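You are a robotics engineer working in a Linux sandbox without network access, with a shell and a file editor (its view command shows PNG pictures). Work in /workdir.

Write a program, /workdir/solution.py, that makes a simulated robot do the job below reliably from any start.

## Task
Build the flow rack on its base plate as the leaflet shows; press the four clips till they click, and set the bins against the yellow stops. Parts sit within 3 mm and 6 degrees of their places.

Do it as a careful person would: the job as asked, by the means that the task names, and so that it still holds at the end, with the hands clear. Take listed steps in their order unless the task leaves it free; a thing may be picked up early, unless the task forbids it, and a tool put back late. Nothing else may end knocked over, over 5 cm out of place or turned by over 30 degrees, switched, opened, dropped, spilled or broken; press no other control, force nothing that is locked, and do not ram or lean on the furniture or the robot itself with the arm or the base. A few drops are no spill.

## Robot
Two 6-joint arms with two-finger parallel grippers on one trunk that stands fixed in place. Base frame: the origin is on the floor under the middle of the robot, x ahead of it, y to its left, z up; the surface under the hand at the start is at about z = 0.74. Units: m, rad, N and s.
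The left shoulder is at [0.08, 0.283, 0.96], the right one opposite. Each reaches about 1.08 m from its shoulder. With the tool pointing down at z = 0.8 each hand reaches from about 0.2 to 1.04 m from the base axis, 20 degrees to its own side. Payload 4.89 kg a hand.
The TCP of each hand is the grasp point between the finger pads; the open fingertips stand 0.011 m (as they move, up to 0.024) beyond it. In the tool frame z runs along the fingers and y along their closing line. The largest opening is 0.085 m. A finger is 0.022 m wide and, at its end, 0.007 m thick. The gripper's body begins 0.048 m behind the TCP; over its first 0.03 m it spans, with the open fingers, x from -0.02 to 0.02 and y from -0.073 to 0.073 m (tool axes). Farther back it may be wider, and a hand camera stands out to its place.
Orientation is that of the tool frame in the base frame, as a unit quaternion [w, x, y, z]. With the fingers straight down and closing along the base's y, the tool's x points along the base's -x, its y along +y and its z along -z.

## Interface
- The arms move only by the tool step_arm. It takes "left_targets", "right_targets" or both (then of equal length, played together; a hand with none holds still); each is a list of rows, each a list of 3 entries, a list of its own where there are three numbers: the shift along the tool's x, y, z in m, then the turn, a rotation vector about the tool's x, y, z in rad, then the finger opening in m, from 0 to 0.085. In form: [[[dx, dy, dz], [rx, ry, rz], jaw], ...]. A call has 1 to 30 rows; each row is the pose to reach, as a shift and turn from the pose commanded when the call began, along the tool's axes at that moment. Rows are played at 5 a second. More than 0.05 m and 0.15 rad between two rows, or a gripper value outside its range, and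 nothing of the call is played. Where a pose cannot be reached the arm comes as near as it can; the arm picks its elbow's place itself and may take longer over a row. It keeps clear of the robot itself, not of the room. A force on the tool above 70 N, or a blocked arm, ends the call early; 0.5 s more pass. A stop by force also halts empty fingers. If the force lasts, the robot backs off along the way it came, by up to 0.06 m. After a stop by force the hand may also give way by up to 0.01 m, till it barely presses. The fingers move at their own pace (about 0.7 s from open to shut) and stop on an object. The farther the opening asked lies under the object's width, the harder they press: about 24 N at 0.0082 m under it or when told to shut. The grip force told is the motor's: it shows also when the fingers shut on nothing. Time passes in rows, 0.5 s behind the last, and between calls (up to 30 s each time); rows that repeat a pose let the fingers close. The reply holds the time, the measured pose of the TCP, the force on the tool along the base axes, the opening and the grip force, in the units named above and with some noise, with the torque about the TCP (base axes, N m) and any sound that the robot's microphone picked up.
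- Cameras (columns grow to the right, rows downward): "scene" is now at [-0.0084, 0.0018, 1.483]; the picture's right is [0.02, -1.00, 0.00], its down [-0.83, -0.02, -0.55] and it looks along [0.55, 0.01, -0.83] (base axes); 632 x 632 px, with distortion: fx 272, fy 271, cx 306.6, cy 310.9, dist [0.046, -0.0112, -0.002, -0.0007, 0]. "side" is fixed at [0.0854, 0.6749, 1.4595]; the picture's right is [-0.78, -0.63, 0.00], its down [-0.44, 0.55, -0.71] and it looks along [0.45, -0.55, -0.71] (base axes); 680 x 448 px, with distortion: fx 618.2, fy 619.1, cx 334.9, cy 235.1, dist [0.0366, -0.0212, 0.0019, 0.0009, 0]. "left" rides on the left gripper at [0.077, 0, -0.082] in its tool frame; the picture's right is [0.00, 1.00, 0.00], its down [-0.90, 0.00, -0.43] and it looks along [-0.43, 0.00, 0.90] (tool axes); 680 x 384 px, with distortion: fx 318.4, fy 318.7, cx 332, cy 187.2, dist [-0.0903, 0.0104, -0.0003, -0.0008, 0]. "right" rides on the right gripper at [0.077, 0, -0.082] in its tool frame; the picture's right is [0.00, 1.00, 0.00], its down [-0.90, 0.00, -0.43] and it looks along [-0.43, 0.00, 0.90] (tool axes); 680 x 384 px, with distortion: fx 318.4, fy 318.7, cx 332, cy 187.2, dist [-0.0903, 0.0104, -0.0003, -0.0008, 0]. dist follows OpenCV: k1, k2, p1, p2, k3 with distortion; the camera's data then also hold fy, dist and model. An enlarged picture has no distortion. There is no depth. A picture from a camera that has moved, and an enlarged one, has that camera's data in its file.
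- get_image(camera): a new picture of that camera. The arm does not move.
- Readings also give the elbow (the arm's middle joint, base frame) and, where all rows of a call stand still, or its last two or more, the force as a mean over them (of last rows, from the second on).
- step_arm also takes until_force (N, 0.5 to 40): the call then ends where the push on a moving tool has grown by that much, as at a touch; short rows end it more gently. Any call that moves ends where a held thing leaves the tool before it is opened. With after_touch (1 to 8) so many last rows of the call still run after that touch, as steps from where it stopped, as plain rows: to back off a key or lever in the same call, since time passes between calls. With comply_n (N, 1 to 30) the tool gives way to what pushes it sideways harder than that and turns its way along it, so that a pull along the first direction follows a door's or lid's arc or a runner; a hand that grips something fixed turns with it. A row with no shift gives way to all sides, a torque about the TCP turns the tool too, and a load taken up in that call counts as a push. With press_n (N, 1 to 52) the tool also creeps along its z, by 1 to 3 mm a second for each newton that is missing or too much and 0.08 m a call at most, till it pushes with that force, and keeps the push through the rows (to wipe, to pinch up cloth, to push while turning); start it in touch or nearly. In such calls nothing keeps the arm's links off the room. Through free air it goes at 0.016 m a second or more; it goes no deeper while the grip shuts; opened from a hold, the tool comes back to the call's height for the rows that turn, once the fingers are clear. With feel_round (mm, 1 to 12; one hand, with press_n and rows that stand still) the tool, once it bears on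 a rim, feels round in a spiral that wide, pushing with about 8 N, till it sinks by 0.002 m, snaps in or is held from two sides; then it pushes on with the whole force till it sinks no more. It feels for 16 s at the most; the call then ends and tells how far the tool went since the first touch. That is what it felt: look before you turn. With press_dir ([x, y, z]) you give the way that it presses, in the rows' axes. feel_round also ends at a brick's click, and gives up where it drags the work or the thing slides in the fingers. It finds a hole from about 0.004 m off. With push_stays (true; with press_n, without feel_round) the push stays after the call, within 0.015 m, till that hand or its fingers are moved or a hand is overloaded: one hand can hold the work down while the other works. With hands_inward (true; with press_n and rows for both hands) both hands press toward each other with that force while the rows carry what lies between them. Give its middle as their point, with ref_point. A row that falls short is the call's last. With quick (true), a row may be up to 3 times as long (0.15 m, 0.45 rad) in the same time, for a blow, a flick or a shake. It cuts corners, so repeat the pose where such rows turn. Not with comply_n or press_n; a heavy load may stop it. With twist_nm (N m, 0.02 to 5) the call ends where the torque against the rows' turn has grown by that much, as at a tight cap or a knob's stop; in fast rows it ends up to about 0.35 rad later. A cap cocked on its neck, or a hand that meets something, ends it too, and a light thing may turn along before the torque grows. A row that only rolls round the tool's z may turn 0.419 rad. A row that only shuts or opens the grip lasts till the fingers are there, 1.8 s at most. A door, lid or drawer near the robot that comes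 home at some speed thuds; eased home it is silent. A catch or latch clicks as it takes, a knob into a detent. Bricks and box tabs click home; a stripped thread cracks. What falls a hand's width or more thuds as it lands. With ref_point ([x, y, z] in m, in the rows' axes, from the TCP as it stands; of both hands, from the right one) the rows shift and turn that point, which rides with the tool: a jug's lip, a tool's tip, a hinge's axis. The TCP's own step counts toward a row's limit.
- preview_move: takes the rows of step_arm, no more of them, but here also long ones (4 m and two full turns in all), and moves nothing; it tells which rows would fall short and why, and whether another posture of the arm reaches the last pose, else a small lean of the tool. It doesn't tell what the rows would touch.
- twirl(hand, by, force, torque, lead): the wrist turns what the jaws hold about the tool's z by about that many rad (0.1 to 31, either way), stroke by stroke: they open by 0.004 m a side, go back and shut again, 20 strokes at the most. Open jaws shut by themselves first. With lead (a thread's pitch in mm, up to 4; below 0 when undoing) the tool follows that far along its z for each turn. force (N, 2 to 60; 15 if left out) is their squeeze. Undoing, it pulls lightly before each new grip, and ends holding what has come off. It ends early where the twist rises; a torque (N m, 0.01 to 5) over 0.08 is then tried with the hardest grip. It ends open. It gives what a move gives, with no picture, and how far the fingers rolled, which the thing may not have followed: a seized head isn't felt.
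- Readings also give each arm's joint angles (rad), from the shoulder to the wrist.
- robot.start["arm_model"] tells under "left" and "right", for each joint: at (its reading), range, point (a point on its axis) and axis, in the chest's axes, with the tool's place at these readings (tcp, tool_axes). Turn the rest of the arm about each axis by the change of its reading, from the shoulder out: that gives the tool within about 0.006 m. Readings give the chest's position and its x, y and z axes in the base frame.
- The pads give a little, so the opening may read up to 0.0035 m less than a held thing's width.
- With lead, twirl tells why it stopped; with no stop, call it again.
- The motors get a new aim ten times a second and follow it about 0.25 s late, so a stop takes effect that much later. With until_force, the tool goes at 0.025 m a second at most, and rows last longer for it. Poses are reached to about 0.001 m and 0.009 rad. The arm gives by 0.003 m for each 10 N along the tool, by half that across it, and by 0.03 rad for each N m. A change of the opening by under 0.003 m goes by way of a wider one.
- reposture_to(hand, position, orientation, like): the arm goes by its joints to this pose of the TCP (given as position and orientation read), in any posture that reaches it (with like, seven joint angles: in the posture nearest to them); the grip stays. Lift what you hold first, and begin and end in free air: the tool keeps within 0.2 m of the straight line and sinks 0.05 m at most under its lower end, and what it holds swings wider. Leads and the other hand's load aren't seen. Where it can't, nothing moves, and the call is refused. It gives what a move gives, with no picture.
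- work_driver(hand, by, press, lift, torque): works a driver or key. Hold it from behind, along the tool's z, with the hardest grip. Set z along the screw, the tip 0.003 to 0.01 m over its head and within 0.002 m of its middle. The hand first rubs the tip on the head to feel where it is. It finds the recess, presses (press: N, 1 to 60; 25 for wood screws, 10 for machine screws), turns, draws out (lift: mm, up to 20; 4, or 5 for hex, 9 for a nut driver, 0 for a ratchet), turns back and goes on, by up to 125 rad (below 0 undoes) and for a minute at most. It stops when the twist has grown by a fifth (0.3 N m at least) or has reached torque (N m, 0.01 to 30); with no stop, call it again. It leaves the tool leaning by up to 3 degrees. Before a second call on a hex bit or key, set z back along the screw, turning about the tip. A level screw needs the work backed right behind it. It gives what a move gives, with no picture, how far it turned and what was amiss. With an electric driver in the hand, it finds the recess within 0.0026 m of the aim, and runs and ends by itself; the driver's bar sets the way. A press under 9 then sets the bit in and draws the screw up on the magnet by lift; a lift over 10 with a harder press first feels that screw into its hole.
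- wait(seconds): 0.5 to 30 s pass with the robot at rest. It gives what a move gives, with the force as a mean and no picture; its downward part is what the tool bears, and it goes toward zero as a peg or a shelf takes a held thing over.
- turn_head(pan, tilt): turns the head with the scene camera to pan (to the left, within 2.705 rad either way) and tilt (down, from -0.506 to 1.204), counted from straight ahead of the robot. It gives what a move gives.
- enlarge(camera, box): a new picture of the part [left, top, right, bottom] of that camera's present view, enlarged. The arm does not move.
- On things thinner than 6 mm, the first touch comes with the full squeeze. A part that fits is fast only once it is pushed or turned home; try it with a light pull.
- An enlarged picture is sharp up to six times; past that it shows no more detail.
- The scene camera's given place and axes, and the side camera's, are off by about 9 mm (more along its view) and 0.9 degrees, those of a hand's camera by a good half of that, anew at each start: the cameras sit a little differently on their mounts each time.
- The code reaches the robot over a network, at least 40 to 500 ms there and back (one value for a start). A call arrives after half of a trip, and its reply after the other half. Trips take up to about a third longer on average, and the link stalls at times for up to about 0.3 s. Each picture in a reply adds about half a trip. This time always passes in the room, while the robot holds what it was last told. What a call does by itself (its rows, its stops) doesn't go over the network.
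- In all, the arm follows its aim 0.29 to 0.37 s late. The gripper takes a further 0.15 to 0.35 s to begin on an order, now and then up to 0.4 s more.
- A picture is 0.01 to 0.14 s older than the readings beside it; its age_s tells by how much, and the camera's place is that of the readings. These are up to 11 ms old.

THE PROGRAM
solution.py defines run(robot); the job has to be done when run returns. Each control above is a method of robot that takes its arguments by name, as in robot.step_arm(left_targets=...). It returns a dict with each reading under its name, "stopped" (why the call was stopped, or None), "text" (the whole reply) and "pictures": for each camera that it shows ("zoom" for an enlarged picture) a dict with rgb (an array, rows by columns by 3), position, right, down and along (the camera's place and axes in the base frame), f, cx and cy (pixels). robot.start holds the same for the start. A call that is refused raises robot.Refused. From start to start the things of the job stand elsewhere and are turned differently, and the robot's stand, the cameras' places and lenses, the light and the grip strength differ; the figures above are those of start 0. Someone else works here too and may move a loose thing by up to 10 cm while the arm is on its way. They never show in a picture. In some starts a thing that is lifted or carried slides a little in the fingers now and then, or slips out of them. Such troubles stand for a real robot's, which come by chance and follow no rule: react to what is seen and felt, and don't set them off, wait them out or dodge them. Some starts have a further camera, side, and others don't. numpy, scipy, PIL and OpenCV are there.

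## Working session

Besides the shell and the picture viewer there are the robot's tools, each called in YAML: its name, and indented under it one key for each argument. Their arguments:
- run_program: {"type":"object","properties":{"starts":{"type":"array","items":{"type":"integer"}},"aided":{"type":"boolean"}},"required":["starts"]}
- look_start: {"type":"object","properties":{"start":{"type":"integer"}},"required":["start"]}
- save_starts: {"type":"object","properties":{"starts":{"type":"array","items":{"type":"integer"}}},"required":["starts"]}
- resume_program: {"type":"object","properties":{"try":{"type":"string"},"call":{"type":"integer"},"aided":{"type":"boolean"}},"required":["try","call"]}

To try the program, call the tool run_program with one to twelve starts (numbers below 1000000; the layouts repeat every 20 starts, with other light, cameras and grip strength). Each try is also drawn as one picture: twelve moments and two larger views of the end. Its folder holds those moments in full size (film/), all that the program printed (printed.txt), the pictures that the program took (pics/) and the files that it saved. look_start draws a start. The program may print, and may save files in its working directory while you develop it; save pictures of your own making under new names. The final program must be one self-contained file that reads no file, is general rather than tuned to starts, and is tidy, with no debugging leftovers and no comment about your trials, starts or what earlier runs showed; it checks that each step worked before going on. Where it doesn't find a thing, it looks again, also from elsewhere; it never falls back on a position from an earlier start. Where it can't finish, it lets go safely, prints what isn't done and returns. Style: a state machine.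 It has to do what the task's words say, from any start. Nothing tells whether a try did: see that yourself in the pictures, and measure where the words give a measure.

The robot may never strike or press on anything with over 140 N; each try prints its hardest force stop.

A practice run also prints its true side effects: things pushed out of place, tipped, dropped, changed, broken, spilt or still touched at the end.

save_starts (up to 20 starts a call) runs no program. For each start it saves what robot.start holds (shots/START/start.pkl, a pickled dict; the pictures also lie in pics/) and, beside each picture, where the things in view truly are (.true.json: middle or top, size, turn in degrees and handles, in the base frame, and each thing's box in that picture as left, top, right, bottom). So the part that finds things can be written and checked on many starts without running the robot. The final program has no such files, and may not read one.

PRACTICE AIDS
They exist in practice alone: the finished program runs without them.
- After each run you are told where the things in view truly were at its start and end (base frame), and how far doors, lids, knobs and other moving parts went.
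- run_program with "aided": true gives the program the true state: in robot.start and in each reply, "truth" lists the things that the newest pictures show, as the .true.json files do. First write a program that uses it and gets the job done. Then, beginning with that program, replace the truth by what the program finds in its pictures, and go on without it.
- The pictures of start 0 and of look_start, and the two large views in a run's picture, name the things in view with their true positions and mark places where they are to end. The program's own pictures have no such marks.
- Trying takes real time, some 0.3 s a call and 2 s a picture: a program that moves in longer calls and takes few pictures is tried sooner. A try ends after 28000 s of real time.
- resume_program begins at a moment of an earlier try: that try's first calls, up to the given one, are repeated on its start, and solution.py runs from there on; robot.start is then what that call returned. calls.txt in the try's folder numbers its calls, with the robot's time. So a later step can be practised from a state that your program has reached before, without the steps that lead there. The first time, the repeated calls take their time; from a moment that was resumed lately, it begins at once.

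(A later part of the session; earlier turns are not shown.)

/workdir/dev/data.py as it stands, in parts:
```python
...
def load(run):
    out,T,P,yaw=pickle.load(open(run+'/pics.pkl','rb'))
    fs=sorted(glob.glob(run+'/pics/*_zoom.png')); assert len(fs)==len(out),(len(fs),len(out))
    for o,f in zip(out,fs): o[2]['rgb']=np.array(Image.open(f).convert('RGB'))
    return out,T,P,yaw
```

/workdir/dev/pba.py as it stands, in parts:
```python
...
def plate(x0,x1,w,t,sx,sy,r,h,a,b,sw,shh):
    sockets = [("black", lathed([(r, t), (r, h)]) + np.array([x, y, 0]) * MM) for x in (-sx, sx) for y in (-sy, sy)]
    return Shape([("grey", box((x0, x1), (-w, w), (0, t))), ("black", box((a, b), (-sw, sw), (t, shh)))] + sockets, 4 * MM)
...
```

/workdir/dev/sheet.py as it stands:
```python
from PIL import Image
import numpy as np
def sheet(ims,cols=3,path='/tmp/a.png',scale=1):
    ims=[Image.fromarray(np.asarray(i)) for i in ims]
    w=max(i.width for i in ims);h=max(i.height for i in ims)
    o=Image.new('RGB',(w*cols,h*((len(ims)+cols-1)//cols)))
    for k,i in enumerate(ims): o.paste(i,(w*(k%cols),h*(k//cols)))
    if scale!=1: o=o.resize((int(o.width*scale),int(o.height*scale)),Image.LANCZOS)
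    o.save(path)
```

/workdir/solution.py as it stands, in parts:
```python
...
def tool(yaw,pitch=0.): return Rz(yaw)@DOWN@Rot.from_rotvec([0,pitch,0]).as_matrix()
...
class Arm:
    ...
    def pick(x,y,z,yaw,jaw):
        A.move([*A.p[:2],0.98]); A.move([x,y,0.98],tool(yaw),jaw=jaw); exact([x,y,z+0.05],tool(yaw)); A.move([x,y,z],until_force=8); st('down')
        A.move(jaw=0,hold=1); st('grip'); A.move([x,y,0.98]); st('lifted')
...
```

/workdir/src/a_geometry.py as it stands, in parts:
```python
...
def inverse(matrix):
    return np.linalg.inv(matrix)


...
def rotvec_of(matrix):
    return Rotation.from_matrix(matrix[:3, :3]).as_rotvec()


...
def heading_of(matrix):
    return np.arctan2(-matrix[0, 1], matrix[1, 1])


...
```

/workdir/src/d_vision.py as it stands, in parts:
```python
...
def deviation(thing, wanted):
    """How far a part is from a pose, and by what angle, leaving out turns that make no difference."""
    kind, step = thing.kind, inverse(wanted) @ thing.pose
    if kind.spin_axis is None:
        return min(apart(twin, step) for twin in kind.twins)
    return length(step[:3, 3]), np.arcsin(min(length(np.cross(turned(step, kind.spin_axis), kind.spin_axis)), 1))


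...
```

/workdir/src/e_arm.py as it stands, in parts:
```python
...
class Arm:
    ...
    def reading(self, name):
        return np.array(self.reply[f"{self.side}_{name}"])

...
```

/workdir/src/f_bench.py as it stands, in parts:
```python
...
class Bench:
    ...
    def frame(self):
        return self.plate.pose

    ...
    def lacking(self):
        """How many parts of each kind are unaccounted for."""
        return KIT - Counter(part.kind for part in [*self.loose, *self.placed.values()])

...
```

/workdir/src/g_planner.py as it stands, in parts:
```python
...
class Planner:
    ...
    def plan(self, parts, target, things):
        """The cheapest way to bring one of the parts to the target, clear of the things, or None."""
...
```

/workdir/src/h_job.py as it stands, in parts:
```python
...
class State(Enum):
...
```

```bash
cd /workdir && cat src/h_*.py; cat dev/lib.py dev/layouts.py dev/tplan.py
```

```text
# ------------------------------------------------------------------------------- the state machine

TABLE_HEIGHT = 0.74
HEAD_TURNS = ((0, 0.9), (-0.5, 0.9), (0.5, 0.9))
CALIBRATION_VIEWS = ((-1.6, 0.15, 0), (0, 0.45, 0.12), (0, -0.1, -0.12), (1.6, 0.15, 0))
SURVEY_POINTS = ((0.11, 0.15), (-0.06, 0.13), (-0.22, 0.15), (-0.22, -0.17), (-0.06, -0.15), (0.11, -0.17))
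WIGGLES = np.array([(0, 0, 0), (0, 0, 0), (1.5, 0, 0), (-1.5, 0, 0), (0, 1.5, 0), (0, -1.5, 0)]) * MM
HOVER = 0.02 * Z
IN_FINGERS = (0.015, 0.0005, 0.015, 0, 0.3, 0.02)
MOST_ROUNDS, MOST_SURVEYS, MOST_HALTS = 14, 3, 60


class State(Enum):
    FIND_PLATE = auto()
    CALIBRATE = auto()
    SURVEY = auto()
    CHOOSE = auto()
    APPROACH = auto()
    GRASP = auto()
    CARRY = auto()
    ALIGN = auto()
    SEAT = auto()
    RELEASE = auto()
    PRESS = auto()
    VERIFY = auto()
    RECOVER = auto()
    SEARCH = auto()
    INSPECT = auto()
    WITHDRAW = auto()
    END = auto()


class Job:
    """The state machine. Each state is a method of the same name that returns the next state."""

    def __init__(self, robot):
        self.robot = robot
        self.arms = [Arm(robot, "left"), Arm(robot, "right")]
        self.bench = None
        self.planner = None
        self.plan = None
        self.load = None
        self.trouble_spots = []
        self.rounds = Counter()
        self.surveys = Counter()
        self.seatings = 0

    def run(self):
        state, halts = State.FIND_PLATE, 0
        while state is not State.END and halts < MOST_HALTS + 5:
            try:
                state = getattr(self, state.name.lower())()
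            except (Halted, self.robot.Refused) as trouble:
                print(f"{self.place or 'rack'}, {state.name.lower()}: {trouble}")
                halts += 1
                state = State.RECOVER if halts < MOST_HALTS else State.WITHDRAW
        undone = [str(place) for place in PLACES if not self.bench or place not in self.bench.placed]
        print(f"Not done: {', '.join(undone)}." if undone else "The flow rack is built.")

    @property
    def place(self):
        """The first place in the leaflet's order that is still empty."""
        return self.bench and first_of(place for place in PLACES if place not in self.bench.placed)

    # Moving and looking

    def engage(self, arm):
        """Gives the bench to one arm; the other goes to rest."""
        for other in self.arms:
            if other is not arm and not other.resting:
                self.travel(other.rest, other)
        self.arm = arm or self.arm

    def travel(self, tool, arm=None):
        arm = arm or self.arm
        arm.follow(self.planner.route(arm, tool, self.load))

    def go_to_best(self, options):
        """Goes to the cheapest of the options (cost, arm, tool pose) that is in reach, if any."""
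        options = [(cost + arm.strain(tool) + arm.resting, arm, tool) for cost, arm, tool in options]
        for cost, arm, tool in sorted(options, key=lambda option: option[0]):
            if np.isfinite(cost) and self.planner.is_free(arm, tool):
                self.engage(arm)
                if arm.reaches([tool]):
                    self.travel(tool)
                    return True
        return False

    def look(self, point, distance, heading, slant, outline, arms=None):
        """Views of the outline from about the given side of the point: one, or none if out of reach."""
        options = [(15 * abs(more), arm, arm.lookout(point, distance, heading + about, slant + more))
                   for arm in arms or self.arms for more in (0, 0.15, -0.15, 0.3, -0.3, 0.5)
                   for about in ((0,) if arms else (0, np.pi))]
        if not self.go_to_best(options):
            return []
        if self.arm.jaw < OPEN:
            self.arm.set_jaw(OPEN)
        return [self.arm.view(outline)]

    def look_closely(self, point, radius):
        """Views of the point from two sides."""
        heading = heading_of(self.bench.frame) + 0.7 * self.rounds[self.place]
        return [view for turn_by, slant in ((0, 0.35), (np.pi / 2, -0.15))
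                for view in self.look(point, 0.33, heading + turn_by, slant, around(point, radius))]

    def scene_view(self, camera_pose, points):
        picture = enlarged(self.robot, "scene", camera_pose, points)
        return View(picture, camera_pose_of(picture))

    # Getting to know the bench

    def find_plate(self):
        for arm in self.arms:
            if not arm.resting:
                raised = shifted(arm.pose, (arm.rest[2, 3] - arm.pose[2, 3]) * Z)
                arm.follow(line(arm.pose, raised, FAST) + arm.swing(raised, arm.rest))
        picture = self.robot.start["pictures"]["scene"]
        for head in (None, *HEAD_TURNS):
            if head:
                self.robot.turn_head(pan=head[0], tilt=head[1])
                picture = self.robot.get_image(camera="scene")["pictures"]["scene"]
            wide = self.scene_view(camera_pose_of(picture), around((0.65, 0, TABLE_HEIGHT), 0.55))
            for find in spot_plate(wide, TABLE_HEIGHT):
                close = self.scene_view(wide.pose, around([find.position, find.position + 0.2 * Z], 0.42))
                plate = fit_plate(close, find, np.arange(4) * np.pi / 2)
                if plate.score > SURE:
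                    self.bench = Bench(plate.standing_on(TABLE_HEIGHT))
                    self.bench.find_leaflet(close, plate.pose)
                    self.planner = Planner(self.bench, self.arms)
                    return State.CALIBRATE
        return State.END

    def calibrate(self):
        bench, sightings = self.bench, []
        plate = bench.plate
        for arm in self.arms:
            bearing = arm.bearing(plate.position)
            for turn_by, slant, aside in CALIBRATION_VIEWS:
                point = plate.position + turned(turn(Z, bearing), aside * Y)
                for view in self.look(point, 0.4, bearing + turn_by, slant, around(plate.corners, 0.03), [arm]):
                    seen = fit_plate(view, plate, [0] if sightings else np.arange(4) * np.pi / 2)
                    if seen.score > DOUBTFUL:
                        sightings.append((arm, view, seen.pose))
                        plate = seen
        if min(sum(arm is other for other, _, _ in sightings) for arm in self.arms) < 3:
            self.bench = None
            raise Halted("the hand cameras do not see the base plate well enough")
        plate = calibrated(plate, sightings, (1.5, 2, 1, 0.7))
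        bench.leaflet = bench.leaflet.at(plate.pose @ inverse(bench.frame) @ bench.leaflet.pose)
        bench.plate = plate
        return State.SURVEY

    def survey(self):
        bench, count = self.bench, self.surveys[self.place]
        self.surveys[self.place] += 1
        views = []
        for x, y in SURVEY_POINTS[::self.arm.outward]:
            outline = moved(bench.frame, box((-115, 115), (-205, 205), (0,)) + (x, y, 0))
            views += self.look(outline.mean(0), 0.42, heading_of(bench.frame), (0.1, 0.4, -0.25)[count % 3], outline)
        bench.leaflet = fit(bench.leaflet, views, ON_LEVEL, bench.things(without=bench.leaflet), (12, 8, 4, 2))
        self.take_stock(views)
        if bench.lacking() and count == 0:
            return State.SURVEY
        return State.CHOOSE

    def take_stock(self, views):
        """Brings the knowledge of the bench up to date with the views."""
        self.bench.check_placed(views)
        self.bench.check_loose(views)
        self.bench.find(views)
        self.bench.find(views, fallen=True)

    # Bringing one part to its place

    def choose(self):
        place = self.place
        if place is None:
            return State.INSPECT
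        if not any(part.kind is place.kind for part in self.bench.loose):
            return State.SURVEY if self.surveys[place] < MOST_SURVEYS else State.WITHDRAW
        self.rounds[place] += 1
        if self.rounds[place] > MOST_ROUNDS:
            return State.WITHDRAW
        while plan := self.planner.next_plan(place):
            self.engage(plan.arm)
            refused = [stance.tool for stance in (plan.pick, plan.put) if not plan.arm.reaches(
                [backed(stance.tool, STANDOFF), stance.tool, shifted(stance.tool, STANDOFF * Z)])]
            if not refused:
                self.plan = plan
                return State.APPROACH
            self.planner.refusals[plan.arm] += refused
        return State.SURVEY if self.surveys[place] < MOST_SURVEYS else State.WITHDRAW

    def approach(self):
        arm, bench, plan = self.arm, self.bench, self.plan
        self.trouble_spots = [plan.part.position]
        arm.jaw = OPEN
        self.travel(backed(plan.pick.tool, STANDOFF))
        view = arm.view(around(plan.part.corners, 0.05))
        bench.loose.remove(plan.part)
        seen = best_fit(bench.both_ways(plan.part), [view], ON_LEVEL, bench.things())
        if seen.score < max(0.6 * plan.part.score, DOUBTFUL):
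            print(f"{self.place}: the {seen.kind.name} is not where it was")
            return State.SEARCH
        bench.loose.append(seen)
        known = len(bench.loose)
        bench.check_loose([view])
        if len(bench.loose) < known:
            return State.SEARCH
        shift = seen.pose @ inverse(plan.part.pose)
        pick = self.planner.stance(arm, seen.at(shift @ plan.pick.part_pose), plan.hold, bench.things(without=seen))
        if not pick or apart(pick.tool, plan.pick.tool)[1] > 10 * DEG:
            return State.CHOOSE
        plan.part, plan.pick = seen, pick
        return State.GRASP

    def grasp(self):
        arm, plan = self.arm, self.plan
        self.planner.failures[plan.hold] += 1
        arm.jaw = plan.pick.jaw
        arm.follow(line(arm.pose, backed(plan.pick.tool, STANDOFF), SLOW))
        arm.feel_to(backed(plan.pick.tool, 0.035), touch=4)
        arm.settle(plan.pick.tool)
        x, _, z = moved(inverse(arm.pose), plan.pick.tool[:3, 3])
        arm.set_jaw(SHUT)
        if not -4 * MM < arm.width - plan.hold.width < 2.5 * MM or arm.width < MM:
            raise Halted(f"the fingers closed to {arm.width / MM:.0f} mm")
        self.planner.failures[plan.hold] -= 1
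        self.bench.loose.remove(plan.part)
        self.load = plan.part.at(pose((x, 0, z)) @ inverse(plan.hold.pose))
        self.seatings, arm.clicked = 0, False
        return State.CARRY

    def put_tool(self, shift):
        """The tool pose that has the load at a shift from where it is to be left."""
        return shifted(self.plan.put.part_pose, shift) @ inverse(self.load.pose)

    def carry(self):
        self.travel(self.put_tool(self.plan.target.way_in[0] + HOVER))
        return State.ALIGN

    def align(self):
        arm, plan, tool = self.arm, self.plan, self.arm.pose
        expected = self.load.at(tool @ self.load.pose)
        view = arm.view(around(expected.corners, 0.012))
        slides = itertools.product((0, -6 * MM, 6 * MM), (0, 6 * MM, 12 * MM), (0, -0.15, 0.15))
        guesses = [expected.at(tool @ pose((x, 0, z), angle * Y) @ self.load.pose) for x, z, angle in slides]
        seen = best_fit(guesses, [view], IN_FINGERS, reaches=(3, 2, 1.2, 0.7), axes=tool)
        if seen.score > DOUBTFUL:
            self.load = seen.at(inverse(tool) @ seen.pose)
        hold = Hold(inverse(self.load.pose), plan.hold.width)
        put = self.planner.stance(arm, seen.at(plan.put.part_pose), hold, self.bench.things(), plan.target.way_in)
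        if put:
            plan.put = put
        elif plan.target.place and apart(hold.pose, plan.hold.pose)[0] > 2 * MM:
            raise Halted("the part has slid too far in the fingers")
        return State.SEAT

    def seat(self):
        arm, target = self.arm, self.plan.target
        wiggle = turned(self.bench.frame, WIGGLES[self.seatings])
        up = self.bench.wanted(target.place).pose[:3, 2] if target.place else Z
        run_up = target.way_in[-1] - (target.way_in[-1] @ up) * up
        for shift in target.way_in[:-1]:
            arm.feel_to(self.put_tool(shift))
        arm.settle(self.put_tool(target.way_in[-1] + wiggle))
        near, beyond = (self.put_tool(run_up + wiggle + height * up) for height in (3 * MM, -(4 + target.push) * MM))
        arm.follow(line(arm.pose, near, GENTLE) + line(near, beyond, 2 * MM), touch=target.push)
        short = (arm.pose - self.put_tool(run_up))[:3, 3] @ up
        if target.place and short > 2.5 * MM and not arm.clicked:
            print(f"{self.place}: stopped {short / MM:.0f} mm above its place")
            arm.follow(line(arm.pose, shifted(arm.pose, target.way_in[-1] - run_up - short * up), SLOW))
            arm.follow(line(arm.pose, self.put_tool(target.way_in[0] + HOVER), SLOW))
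            self.seatings += 1
            if self.seatings == len(WIGGLES):
                raise Halted("the part does not go in")
            return State.ALIGN
        if length(run_up) > MM:
            arm.follow(line(arm.pose, shifted(arm.pose, -1.75 * run_up), 1.5 * MM), touch=3)
        return State.RELEASE

    def release(self):
        arm, place = self.arm, self.plan.target.place
        arm.set_jaw(self.plan.put.jaw)
        self.load = None
        self.trouble_spots = [self.plan.put.part_pose[:3, 3]]
        arm.follow(line(arm.pose, backed(arm.pose, STANDOFF), SLOW))
        if place is None:
            return State.SEARCH
        return State.PRESS if place.kind is CLIP and not arm.clicked else State.VERIFY

    def press(self):
        """Presses a part that stands in its place home, with the shut fingers."""
        wanted = self.bench.wanted(self.place)
        home = np.append(wanted.position[:2], wanted.top + fingertip(SHUT))
        options = [(0, arm, pose(home + 0.04 * Z, (arm.bearing(home) + about) * Z) @ DOWNWARD)
                   for arm in self.arms for about in (0, 1.5, -1.5)]
        if not self.go_to_best(options):
            raise Halted("no hand can press the part")
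        arm = self.arm
        arm.set_jaw(SHUT)
        above = arm.pose
        arm.follow(line(above, shifted(above, -0.06 * Z), GENTLE), touch=1.5 * self.place.push)
        short = arm.pose[2, 3] - home[2]
        arm.follow(line(arm.pose, shifted(above, 0.04 * Z), SLOW))
        arm.set_jaw(OPEN)
        if abs(short) > 2 * MM and not arm.clicked:
            raise Halted(f"the part's top is {short / MM:.0f} mm off")
        return State.VERIFY

    def verify(self):
        arm, bench, place = self.arm, self.bench, self.place
        wanted = bench.wanted(place)
        part = bench.measured(place, [arm.view(around(wanted.corners, 0.02))])
        if not bench.in_place(place, part):
            part = bench.measured(place, self.look_closely(wanted.position, wanted.shape.radius + 0.02))
        if bench.in_place(place, part):
            bench.placed[place] = part
            self.planner.failures.clear()
            return State.CHOOSE
        print(f"{place}: not seen in its place")
        if part.score > SURE:
            bench.loose.append(part)
            return State.CHOOSE
        return State.SEARCH

    # Troubles and the end

    def let_go(self):
        """Sets down what the hand holds, right where it is, and backs the hand out."""
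        arm = self.arm
        if self.load and arm.width > MM:
            arm.follow(line(arm.pose, shifted(arm.pose, (self.bench.level - arm.pose[2, 3]) * Z), GENTLE), touch=4)
        self.load = None
        if arm.jaw == SHUT:
            arm.set_jaw(min(arm.width + 8 * MM, OPEN))
        if self.bench and not self.planner.is_free(arm, arm.pose):
            arm.follow(line(arm.pose, backed(arm.pose, STANDOFF), SLOW))

    def recover(self):
        arm, plan = self.arm, self.plan
        if self.bench is None:
            return State.FIND_PLATE
        if not self.surveys:
            return State.CALIBRATE
        if self.load and arm.width > MM and plan.target.place:
            plan.put, plan.target = plan.pick, Target(plan.pick.part_pose[None], np.zeros(1))
            self.seatings = 0
            return State.CARRY
        if self.load:
            self.trouble_spots.insert(0, arm.pose[:3, 3])
        self.let_go()
        return State.SEARCH

    def search(self):
        bench, place = self.bench, self.place
        while self.trouble_spots:
            spot = np.append(self.trouble_spots.pop(0)[:2], bench.level + 0.03)
            views = self.look_closely(spot, 0.13)
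            if place and bench.lacking()[place.kind]:
                part = bench.measured(place, views)
                if part.score > SURE and coverage(part, views) > 0.6 and bench.in_place(place, part):
                    return State.PRESS if place.push > 10 else State.VERIFY
            self.take_stock(views)
            if not bench.lacking():
                return State.CHOOSE
        return State.SURVEY if self.surveys[place] < MOST_SURVEYS else State.CHOOSE

    def inspect(self):
        self.bench.check_placed(self.look_closely(moved(self.bench.frame, np.array([-0.02, 0, 0.11])), 0.125))
        return State.WITHDRAW if self.place is None else State.CHOOSE

    def withdraw(self):
        self.let_go()
        if self.bench:
            self.engage(None)
        return State.END


def run(robot):
    Job(robot).run()
import glob,pickle,time
for _f in sorted(glob.glob('/workdir/src/[a-y]_*.py')): exec(compile(open(_f).read(),_f,'exec'))
from sheet import sheet
np.set_printoptions(precision=4,suppress=True,linewidth=200)
def T_(tp):
    T=np.eye(4); T[:3,3]=tp[0]; T[:3,:3]=tp[1]; return T
def given(c):
    T=np.eye(4); T[:3,:3]=Rotation.from_matrix(np.array([c[k] for k in ('right','down','along')]).T).as_matrix(); T[:3,3]=c['position']; return T
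def draw(view,things,k=1,blockers=(),label=True):
    im=cv2.resize(np.clip(view.rgb,0,255).astype(np.uint8),None,fx=k,fy=k,interpolation=cv2.INTER_CUBIC)
    for t in things:
        e=seen_edges(view,t,[b for b in blockers if b is not t])
        for u in (view.project(moved(t.pose,t.shape.edges[0][e]))+0.5)*k-0.5: cv2.circle(im,(int(round(u[0])),int(round(u[1]))),0 if k<2 else 1,(255,0,255),-1)
        if t.kind is not None and label and len(e):
            u=view.project(t.position)*k; cv2.putText(im,f'{t.kind.name} {t.score:.2f}',(int(u[0])-20,int(u[1])),0,0.4,(255,255,0),1)
    return im
NAMES={'long cream post':LONG_POST,'short blue post':SHORT_POST,'black pipe saddle':SADDLE,'grey pipe rail':RAIL,'white glide track':TRACK,'small red bin':RED_BIN,'small yellow bin':YELLOW_BIN,'green sign':SIGN,'steel pipe clip':CLIP}
def err(t,T):
    c=[x for x in T if NAMES.get(x['name']) is t.kind]
    if not c: return None
    x=min(c,key=lambda x:length(x['centre']-t.position)); d=(t.position-x['centre'])*1000
    per=360 if len(t.kind.twins)==1 else 180
    a=(np.degrees(np.arctan2(-t.pose[0,1],t.pose[1,1]))-x['yaw']-90+per/2)%per-per/2
    return np.r_[d,0 if 'post' in t.kind.name else a].round(1)
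from lib import *
import json
def layout(i):
    T={}
    for f in glob.glob(f'/workdir/shots/{i}/pics/*.true.json'):
        for x in json.load(open(f))['things']: T[(x['name'],*x['centre'])]=x
    T=[x for x in T.values() if x['name'] in NAMES]
    sg=[t for t in T if 'sign' in t['name']][0]; yaw=np.radians((sg['yaw']+180)%180-90)
    F=pose([*sg['centre'][:2],0.74],[0,0,yaw])@pose([0.24,0,0])
    return F,[Thing(NAMES[x['name']].shape,pose(x['centre'],[0,0,np.radians(x['yaw']+90)]),NAMES[x['name']],1.0) for x in T]
if __name__=='__main__':
    ims=[]
    col={LONG_POST:(240,230,180),SHORT_POST:(20,20,255),SADDLE:(0,0,0),RAIL:(120,120,120),CLIP:(255,0,255),TRACK:(255,255,255),RED_BIN:(255,0,0),YELLOW_BIN:(255,220,0),SIGN:(0,255,0),PLATE:(190,190,190)}
    for i in range(20):
        F,th=layout(i); im=np.full((330,380,3),(70,140,190),np.uint8)
        px=lambda p:np.c_[190-p[:,1]*500,140-p[:,0]*500].round().astype(np.int32)
        for t in [Thing(PLATE.shape,F,PLATE)]+th:
            for c,k in t.shape.solids: cv2.fillConvexPoly(im,cv2.convexHull(px(moved(inverse(F)@t.pose,k))),(0,0,0) if c=='black' and t.kind is PLATE else (255,200,0) if c=='yellow' else col[t.kind])
        b=moved(inverse(F),np.array([[.06,.42,0],[.06,-.42,0]]))
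        cv2.putText(im,f'{i} L{b[0,:2].round(2)} R{b[1,:2].round(2)}',(5,15),0,0.5,(255,255,255),1); ims.append(im)
    sheet(ims,5,'/tmp/a.png')
from layouts import *
import sys
class R: pass
for i in [int(a) for a in sys.argv[1:]] or range(20):
    r=R(); r.start=pickle.load(open(f'../shots/{i}/start.pkl','rb'))
    F,th=layout(i); b=Bench(Thing(PLATE.shape,F,PLATE)); b.loose=th
    b.leaflet=Thing(LEAFLET.shape,F@pose((.26,0,.134)),LEAFLET)
    arms=[Arm(r,s) for s in ('left','right')]; P=Planner(b,arms); busy=None; out=[]; t0=time.time()
    for pl in PLACES:
        if not any(t.kind is pl.kind for t in b.loose): b.placed[pl]=b.wanted(pl); continue
        for k in range(4):
            p=P.next_plan(pl)
            if not p: out.append(f'NO {pl}'); break
            busy=p.arm; b.loose.remove(p.part); tl=lambda s:int(round(np.degrees(np.arccos(-s.tool[2,2].clip(-1,1)))))
            c=p.hold.cost+p.pick.cost+p.put.cost
            out.append(p.arm.side[0]+('' if p.target.place and p.hold.cost==0 and c<4 else f"[{'' if p.target.place else 'ASIDE '}{p.part.kind.name} h{p.hold.cost:.0f} {tl(p.pick)}/{tl(p.put)} g{(p.pick.jaw-p.hold.width)*500:.0f}/{(p.put.jaw-p.hold.width)*500:.0f}]"))
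            if p.target.place: b.placed[pl]=b.wanted(pl); break
            b.loose.append(p.part.at(p.put.part_pose))
    print(i,round(time.time()-t0),''.join(out),flush=True)
```

View /workdir/start0/pics/000_scene.png

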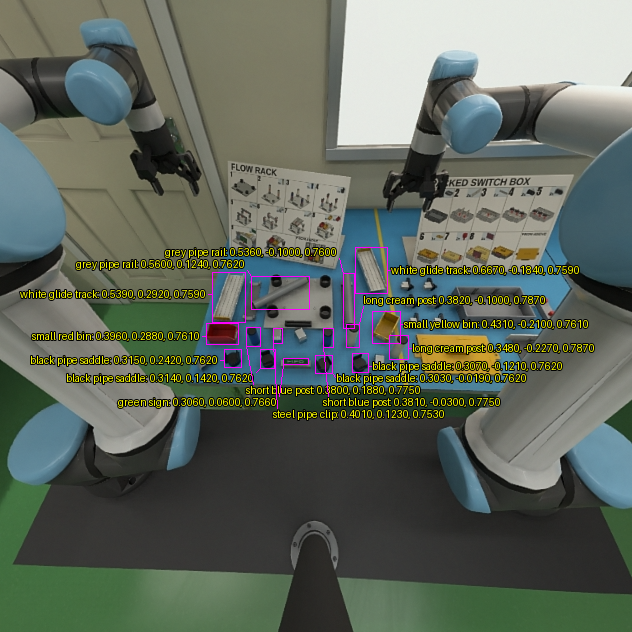

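```bash
cd /workdir && cat > src/z_dev.py <<'EOF'


# ------------------------------------------------------------------ DEV ONLY (never in the final file)
import pickle as _pickle, time as _time, traceback as _traceback, copy as _copy

def _pack(reply):
    out = {k: v for k, v in reply.items() if k != 'pictures'}
    out['pictures'] = {c: {**p, 'rgb': cv2.imencode('.png', p['rgb'], [cv2.IMWRITE_PNG_COMPRESSION, 1])[1]} for c, p in (reply.get('pictures') or {}).items()}
    return out

class _Recorder:
    def __init__(self, robot):
        self._r = robot; self.start = robot.start; self.Refused = robot.Refused
        self.n = 0; self.t = 0.0; self.last = robot.start
        self._f = open('rec.pkl', 'wb'); _pickle.dump(('start', {}, _pack(robot.start)), self._f)
    def __getattr__(self, name):
        def call(**kw):
            self.n += 1
            try:
                reply = getattr(self._r, name)(**kw)
            except self.Refused as e:
                _pickle.dump((name, kw, str(e)), self._f); raise
            self.t = reply.get('t', self.t); self.last = reply
            _pickle.dump((name, kw, _pack(reply)), self._f); self._f.flush()
            return reply
        return call

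def _mm(v): return np.round(np.asarray(v) * 1000, 1).tolist()
def _dp(a, b):
    s = inverse(a) @ b
    return f"{_mm(s[:3, 3])} {np.degrees(rotvec_of(s)).round(1).tolist()}"

def _instrument(job, log):
    rob = job.robot
    def wrap(name):
        fn = getattr(job, name)
        def state():
            c0, n0, t0, place, load0, part0 = _time.process_time(), rob.n, rob.t, job.place, job.load, job.plan and job.plan.part
            nxt = None
            try:
                nxt = fn(); return nxt
            except Exception as e:
                nxt = f"!!{type(e).__name__}: {str(e)[:160]}"; raise
            finally:
                x = ''; b = job.bench; p = job.plan
                try:
                    if name in ('find_plate', 'calibrate') and b:
                        x = f"plate {_mm(b.frame[:3, 3])} {np.degrees(heading_of(b.frame)):.2f} s{b.plate.score:.2f} " + ' '.join(_dp(np.eye(4), a.mount) for a in job.arms)
                    if name in ('survey', 'search'):
                        x = f"lack {[(k.name, n) for k, n in b.lacking().items()]} " + (' '.join(f"{t.kind.name[:3]}{t.score:.2f}" for t in b.loose) if name == 'survey' else '')
                    if name == 'choose' and nxt is State.APPROACH:
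                        tl = lambda s: int(round(np.degrees(np.arccos(-s.tool[2, 2].clip(-1, 1)))))
                        x = f"{p.arm.side} {p.part.kind.name} at {_mm(p.part.position)} -> {p.target.place or _mm(p.put.part_pose[:3, 3])} h{p.hold.cost} w{p.hold.width * 1000:.0f} tilt {tl(p.pick)}/{tl(p.put)} gap {(p.pick.jaw - p.hold.width) * 500:.1f}/{(p.put.jaw - p.hold.width) * 500:.1f}"
                    if name == 'approach': x = f"s{part0.score:.2f}->{p.part.score:.2f} {_mm(p.part.position - part0.position)}"
                    if name == 'grasp': x = f"w{job.arm.width * 1000:.1f}"
                    if name == 'align' and job.load: x = f"inhand {_mm(job.load.position - load0.position)} {np.degrees(rotvec_of(job.load.pose @ inverse(load0.pose))).round(1).tolist()} s{_LAST[0].score:.2f}"
                    if name == 'seat' and job.load: x = f"off {_dp(p.put.part_pose, job.arm.pose @ job.load.pose)} F{job.arm.reading('ft_force').round(1).tolist()} click {job.arm.clicked}"
                    if name == 'verify': x = f"s{_LAST[0].score:.2f} {_dp(b.frame @ place.pose, _LAST[0].pose)}"
                    if name == 'inspect': x = ' '.join(f"{t.kind.name[:3]}{t.score:.2f}/{deviation(t, b.frame @ q.pose)[0] * 1000:.1f}" for q, t in b.placed.items())
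                except Exception as e:
                    x = f'log error {e!r}'
                log(f"#{n0:<4}{t0:6.0f}+{rob.t - t0:<3.0f} c{_time.process_time() - c0:<4.1f} {name:9}{str(place) + ' ' if name == 'choose' else ''}{'' if isinstance(nxt, State) and nxt.value == State[name.upper()].value + 1 else '>' + getattr(nxt, 'name', str(nxt)) + ' '}{x}")
        setattr(job, name, state)
    for s in State:
        if s is not State.END: wrap(s.name.lower())

_LAST = [None]
_best_fit = best_fit
def best_fit(*a, **k):
    _LAST[0] = _best_fit(*a, **k); return _LAST[0]

def run(robot):
    job = Job(_Recorder(robot)); f = open('log.txt', 'w')
    _instrument(job, lambda s: print(s, file=f, flush=True))
    try:
        job.run()
    except Exception:
        _traceback.print_exc(file=f); f.flush(); print(_traceback.format_exc()[-700:])
    if job.bench: np.save('frame.npy', job.bench.frame)
EOF
cat > build.sh <<'EOF'
#!/bin/bash
# ./build.sh dev -> with recorder ; ./build.sh -> clean
cd /workdir
if [ "$1" = dev ]; then cat src/[a-z]_*.py > solution.py; else cat src/[a-y]_*.py > solution.py; fi
python3 -c "import ast,sys; ast.parse(open('/workdir/solution.py').read())" && wc -l solution.py
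EOF
chmod +x build.sh; cp solution.py dev/exp007.py; ./build.sh dev; ls runs/007_start0; head -30 runs/007_start0/calls.txt; python3 -m pyflakes solution.py 2>&1 | head
```

```text
1802 solution.py
calls.txt
film
film.png
log.txt
pics
printed.txt
solution.py
1 1.2 s step_arm
2 4.6 s step_arm
3 5.0 s preview_move
4 5.3 s preview_move
5 5.8 s preview_move
6 6.2 s preview_move
7 7.5 s step_arm
8 10.2 s step_arm
9 12.1 s step_arm
10 13.7 s step_arm
11 16.9 s step_arm
12 18.6 s step_arm
13 20.4 s step_arm
14 23.1 s step_arm
15 25.1 s step_arm
16 26.6 s step_arm
17 28.4 s step_arm
18 30.2 s step_arm
19 32.1 s step_arm
20 33.8 s step_arm
21 35.5 s step_arm
22 37.4 s step_arm
23 39.2 s step_arm
24 41.0 s step_arm
25 42.9 s step_arm
26 44.7 s step_arm
27 46.4 s step_arm
28 48.2 s step_arm
29 50.0 s step_arm
30 51.8 s step_arm
python3.13: No module named pyflakes
```

run_program:
  starts: [1,3,5,8]
  aided: true

```text
start 1: the program ran to its end; ended at 1801 s after 735 calls; force stops 0; side effects: none; picture: runs/008_start1/film.png
truly, at the start (base frame, m): long cream post middle [0.66, 0.144, 0.787], turned -78.0 degrees; black pipe saddle middle [0.666, -0.049, 0.762], turned -95.0 degrees; long cream post middle [0.918, -0.199, 0.787], turned -117.0 degrees; black pipe saddle middle [0.714, -0.175, 0.762], turned 9.0 degrees; short blue post middle [0.398, 0.105, 0.775], turned -10.0 degrees; black pipe saddle middle [0.478, 0.024, 0.762], turned -91.0 degrees; short blue post middle [0.575, 0.119, 0.775], turned 34.0 degrees; black pipe saddle middle [0.734, -0.093, 0.762], turned 105.0 degrees; grey pipe rail middle [0.768, 0.089, 0.762], turned 65.0 degrees; grey pipe rail middle [0.874, -0.045, 0.76], turned 45.0 degrees; white glide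 track middle [0.601, 0.262, 0.759], turned -43.0 degrees; small red bin middle [0.5, 0.152, 0.761], turned 36.0 degrees; white glide track middle [0.928, -0.097, 0.759], turned -42.0 degrees; small yellow bin middle [0.836, -0.231, 0.761], turned 139.0 degrees; green sign middle [0.598, -0.095, 0.766], turned -45.0 degrees; steel pipe clip middle [0.555, -0.017, 0.753], turned 134.0 degrees
truly, at the end (base frame, m): long cream post middle [0.754, 0.181, 0.796], turned -78.0 degrees; black pipe saddle middle [0.874, 0.061, 0.845], turned -45.0 degrees; long cream post middle [0.874, 0.061, 0.795], turned -90.0 degrees; black pipe saddle middle [0.782, -0.031, 0.82], turned -45.0 degrees; short blue post middle [0.782, -0.031, 0.783], turned -40.0 degrees; black pipe saddle middle [0.753, 0.181, 0.845], turned -45.0 degrees; short blue post middle [0.662, 0.089, 0.783], turned 36.0 degrees; black pipe saddle middle [0.662, 0.089, 0.82], turned 135.0 degrees; grey pipe rail middle [0.813, 0.121, 0.861], turned -45.0 degrees; grey pipe rail middle [0.723, 0.028, 0.836], turned 135.0 degrees; white glide track middle [0.738, 0.099, 0.862], turned -45.0 degrees; small red bin middle [0.699, 0.06, 0.876], turned -45.0 degrees; white glide track middle [0.791, 0.047, 0.862], turned -45.0 degrees; small yellow bin middle [0.751, 0.007, 0.876], turned -45.0 degrees; green sign middle [0.692, 0.0, 0.771], turned 135.0 degrees; steel pipe clip middle [0.874, 0.061, 0.866], turned 134.0 degrees
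track (right), carry: the arm fell short
track (right), carry: the arm fell short
track (right), grasp: the hand touched something on its way
red bin (left): not seen in its place
red bin (left): not seen in its place
red bin (left): stopped 4 mm above its place
red bin (left): not seen in its place
red bin (left): not seen in its place
red bin (left), align: the part has slid too far in the fingers
Not done: rail (front), track (left), track (right), yellow bin (right), red bin (left).

start 3: the program ran to its end; ended at 1636 s after 776 calls; force stops 0; side effects: none; picture: runs/008_start3/film.png
truly, at the start (base frame, m): long cream post middle [0.474, -0.004, 0.787], turned -90.0 degrees; black pipe saddle middle [0.427, -0.135, 0.762], turned -43.0 degrees; long cream post middle [0.57, -0.134, 0.787], turned 168.0 degrees; black pipe saddle middle [0.534, -0.288, 0.762], turned 114.0 degrees; short blue post middle [0.481, -0.089, 0.775], turned 116.0 degrees; black pipe saddle middle [0.371, -0.085, 0.762], turned -164.0 degrees; short blue post middle [0.435, -0.202, 0.775], turned 140.0 degrees; black pipe saddle middle [0.663, -0.289, 0.762], turned -8.0 degrees; grey pipe rail middle [0.684, -0.018, 0.762], turned 138.0 degrees; grey pipe rail middle [0.768, -0.151, 0.76], turned 45.0 degrees; white glide track middle [0.504, 0.148, 0.759], turned -51.0 degrees; small red bin middle [0.395, 0.047, 0.761], turned 50.0 degrees; white glide track middle [0.907, -0.13, 0.759], turned -43.0 degrees; small yellow bin middle [0.796, -0.268, 0.761], turned 41.0 degrees; green sign middle [0.492, -0.201, 0.766], turned -45.0 degrees; steel pipe clip middle [0.603, -0.243, 0.753], turned 146.0 degrees
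truly, at the end (base frame, m): long cream post middle [0.648, 0.075, 0.795], turned -66.0 degrees; black pipe saddle middle [0.647, 0.075, 0.845], turned -45.0 degrees; long cream post middle [0.768, -0.045, 0.796], turned -177.0 degrees; black pipe saddle middle [0.676, -0.137, 0.82], turned 135.0 degrees; short blue post middle [0.676, -0.137, 0.783], turned 118.0 degrees; black pipe saddle middle [0.556, -0.017, 0.82], turned 135.0 degrees; short blue post middle [0.556, -0.017, 0.783], turned 161.0 degrees; black pipe saddle middle [0.768, -0.046, 0.845], turned -45.0 degrees; grey pipe rail middle [0.707, 0.014, 0.861], turned 135.0 degrees; grey pipe rail middle [0.615, -0.076, 0.836], turned 135.0 degrees; white glide track middle [0.633, -0.008, 0.862], turned -45.0 degrees; small red bin middle [0.595, -0.047, 0.876], turned -45.0 degrees; white glide track middle [0.685, -0.06, 0.862], turned -45.0 degrees; small yellow bin middle [0.646, -0.1, 0.876], turned -45.0 degrees; green sign middle [0.554, -0.137, 0.741], turned 135.0 degrees; steel pipe clip middle [0.556, -0.017, 0.841], turned 135.0 degrees
cream post (back right), carry: stopped in row 8 (left hand): the held thing left the tool; the commanded pose is now the measured one
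yellow bin (right): not seen in its place
yellow bin (right): not seen in its place
red bin (left): not seen in its place
red bin (left): not seen in its place
red bin (left), align: the part has slid too far in the fingers
sign (front slot): stopped 8 mm above its place
sign (front slot): stopped 9 mm above its place
sign (front slot): stopped 10 mm above its place
sign (front slot): stopped 8 mm above its place
sign (front slot), seat: stopped in row 7 (right hand): the held thing left the tool; the commanded pose is now the measured one
yellow bin (right): not seen in its place
yellow bin (right): not seen in its place
yellow bin (right): not seen in its place
yellow bin (right): not seen in its place
yellow bin (right): not seen in its place
yellow bin (right), align: the part has slid too far in the fingers
Not done: yellow bin (right), sign (front slot).

start 5: the program ran to its end; ended at 1270 s after 642 calls; force stops 0; side effects: none; picture: runs/008_start5/film.png
truly, at the start (base frame, m): long cream post middle [0.331, -0.19, 0.787], turned 97.0 degrees; black pipe saddle middle [0.263, -0.242, 0.762], turned -4.0 degrees; long cream post middle [0.323, -0.531, 0.787], turned -89.0 degrees; black pipe saddle middle [0.233, -0.421, 0.762], turned -11.0 degrees; short blue post middle [0.358, -0.249, 0.775], turned -28.0 degrees; black pipe saddle middle [0.264, -0.182, 0.762], turned -79.0 degrees; short blue post middle [0.356, -0.444, 0.775], turned -92.0 degrees; black pipe saddle middle [0.255, -0.519, 0.762], turned -62.0 degrees; grey pipe rail middle [0.478, -0.257, 0.762], turned -56.0 degrees; grey pipe rail middle [0.486, -0.5, 0.76], turned 0.0 degrees; white glide track middle [0.504, -0.1, 0.759], turned 83.0 degrees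; small red bin middle [0.349, -0.096, 0.761], turned -6.0 degrees; white glide track middle [0.489, -0.575, 0.759], turned -89.0 degrees; small yellow bin middle [0.331, -0.62, 0.761], turned 0.0 degrees; green sign middle [0.256, -0.34, 0.766], turned -90.0 degrees; steel pipe clip middle [0.315, -0.308, 0.753], turned -78.0 degrees
truly, at the end (base frame, m): long cream post middle [0.561, -0.255, 0.796], turned 75.0 degrees; black pipe saddle middle [0.561, -0.428, 0.846], turned -89.0 degrees; long cream post middle [0.561, -0.426, 0.796], turned -54.0 degrees; black pipe saddle middle [0.431, -0.425, 0.82], turned -89.0 degrees; short blue post middle [0.431, -0.255, 0.783], turned -32.0 degrees; black pipe saddle middle [0.553, -0.283, 0.863], turned -87.0 degrees; short blue post middle [0.431, -0.425, 0.783], turned -67.0 degrees; black pipe saddle middle [0.431, -0.255, 0.82], turned 90.0 degrees; grey pipe rail middle [0.43, -0.34, 0.836], turned 90.0 degrees; grey pipe rail middle [0.556, -0.347, 0.872], turned 93.0 degrees; white glide track middle [0.491, -0.385, 0.87], turned -88.0 degrees; small red bin middle [0.43, -0.326, 0.876], turned -90.0 degrees; white glide track middle [0.487, -0.327, 0.87], turned -90.0 degrees; small yellow bin middle [0.435, -0.388, 0.884], turned -88.0 degrees; green sign middle [0.336, -0.322, 0.741], turned 156.0 degrees; steel pipe clip middle [0.561, -0.43, 0.866], turned -90.0 degrees
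sign (front slot), seat: the arm fell short
sign (front slot), carry: stopped in row 17 (right hand): the held thing left the tool; the commanded pose is now the measured one
clip (back right): not seen in its place
clip (back right): not seen in its place
clip (back right), press: the part's top is 11 mm off
Not done: cream post (back right), saddle (back left), saddle (back right), saddle (front left), rail (back), rail (front), clip (back left), clip (back right), clip (front left), track (left), track (right), yellow bin (right), red bin (left), sign (front slot).

start 8: the program ran to its end; ended at 928 s after 443 calls; force stops 0; side effects: none; picture: runs/008_start8/film.png
truly, at the start (base frame, m): long cream post middle [0.564, 0.119, 0.787], turned 166.0 degrees; black pipe saddle middle [0.395, -0.002, 0.762], turned 25.0 degrees; long cream post middle [0.784, -0.276, 0.787], turned -43.0 degrees; black pipe saddle middle [0.545, -0.22, 0.762], turned 144.0 degrees; short blue post middle [0.525, 0.081, 0.775], turned -24.0 degrees; black pipe saddle middle [0.469, -0.022, 0.762], turned 114.0 degrees; short blue post middle [0.62, -0.196, 0.775], turned 56.0 degrees; black pipe saddle middle [0.671, -0.312, 0.762], turned 40.0 degrees; grey pipe rail middle [0.733, -0.07, 0.754], turned 45.0 degrees; grey pipe rail middle [0.768, -0.081, 0.76], turned 45.0 degrees; white glide track middle [0.481, 0.221, 0.759], turned -42.0 degrees; small red bin middle [0.386, 0.102, 0.761], turned 45.0 degrees; white glide track middle [0.833, -0.144, 0.759], turned -50.0 degrees; small yellow bin middle [0.721, -0.234, 0.761], turned 34.0 degrees; green sign middle [0.492, -0.13, 0.766], turned -45.0 degrees; steel pipe clip middle [0.536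, -0.044, 0.753], turned -57.0 degrees
truly, at the end (base frame, m): long cream post middle [0.648, 0.145, 0.795], turned 179.0 degrees; black pipe saddle middle [0.648, 0.145, 0.845], turned -45.0 degrees; long cream post middle [0.768, 0.025, 0.795], turned -23.0 degrees; black pipe saddle middle [0.768, 0.025, 0.845], turned 135.0 degrees; short blue post middle [0.556, 0.054, 0.783], turned -24.0 degrees; black pipe saddle middle [0.556, 0.054, 0.82], turned 135.0 degrees; short blue post middle [0.676, -0.066, 0.783], turned 62.0 degrees; black pipe saddle middle [0.676, -0.066, 0.82], turned -45.0 degrees; grey pipe rail middle [0.616, -0.006, 0.836], turned 135.0 degrees; grey pipe rail middle [0.708, 0.085, 0.861], turned -45.0 degrees; white glide track middle [0.634, 0.062, 0.862], turned -45.0 degrees; small red bin middle [0.595, 0.023, 0.876], turned -44.0 degrees; white glide track middle [0.687, 0.011, 0.862], turned -45.0 degrees; small yellow bin middle [0.647, -0.029, 0.876], turned -45.0 degrees; green sign middle [0.587, -0.035, 0.771], turned 135.0 degrees; steel pipe clip middle [0.676, -0.066, 0.841], turned -45.0 degrees
saddle (back right), grasp: the fingers closed to 0 mm
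The flow rack is built.
```

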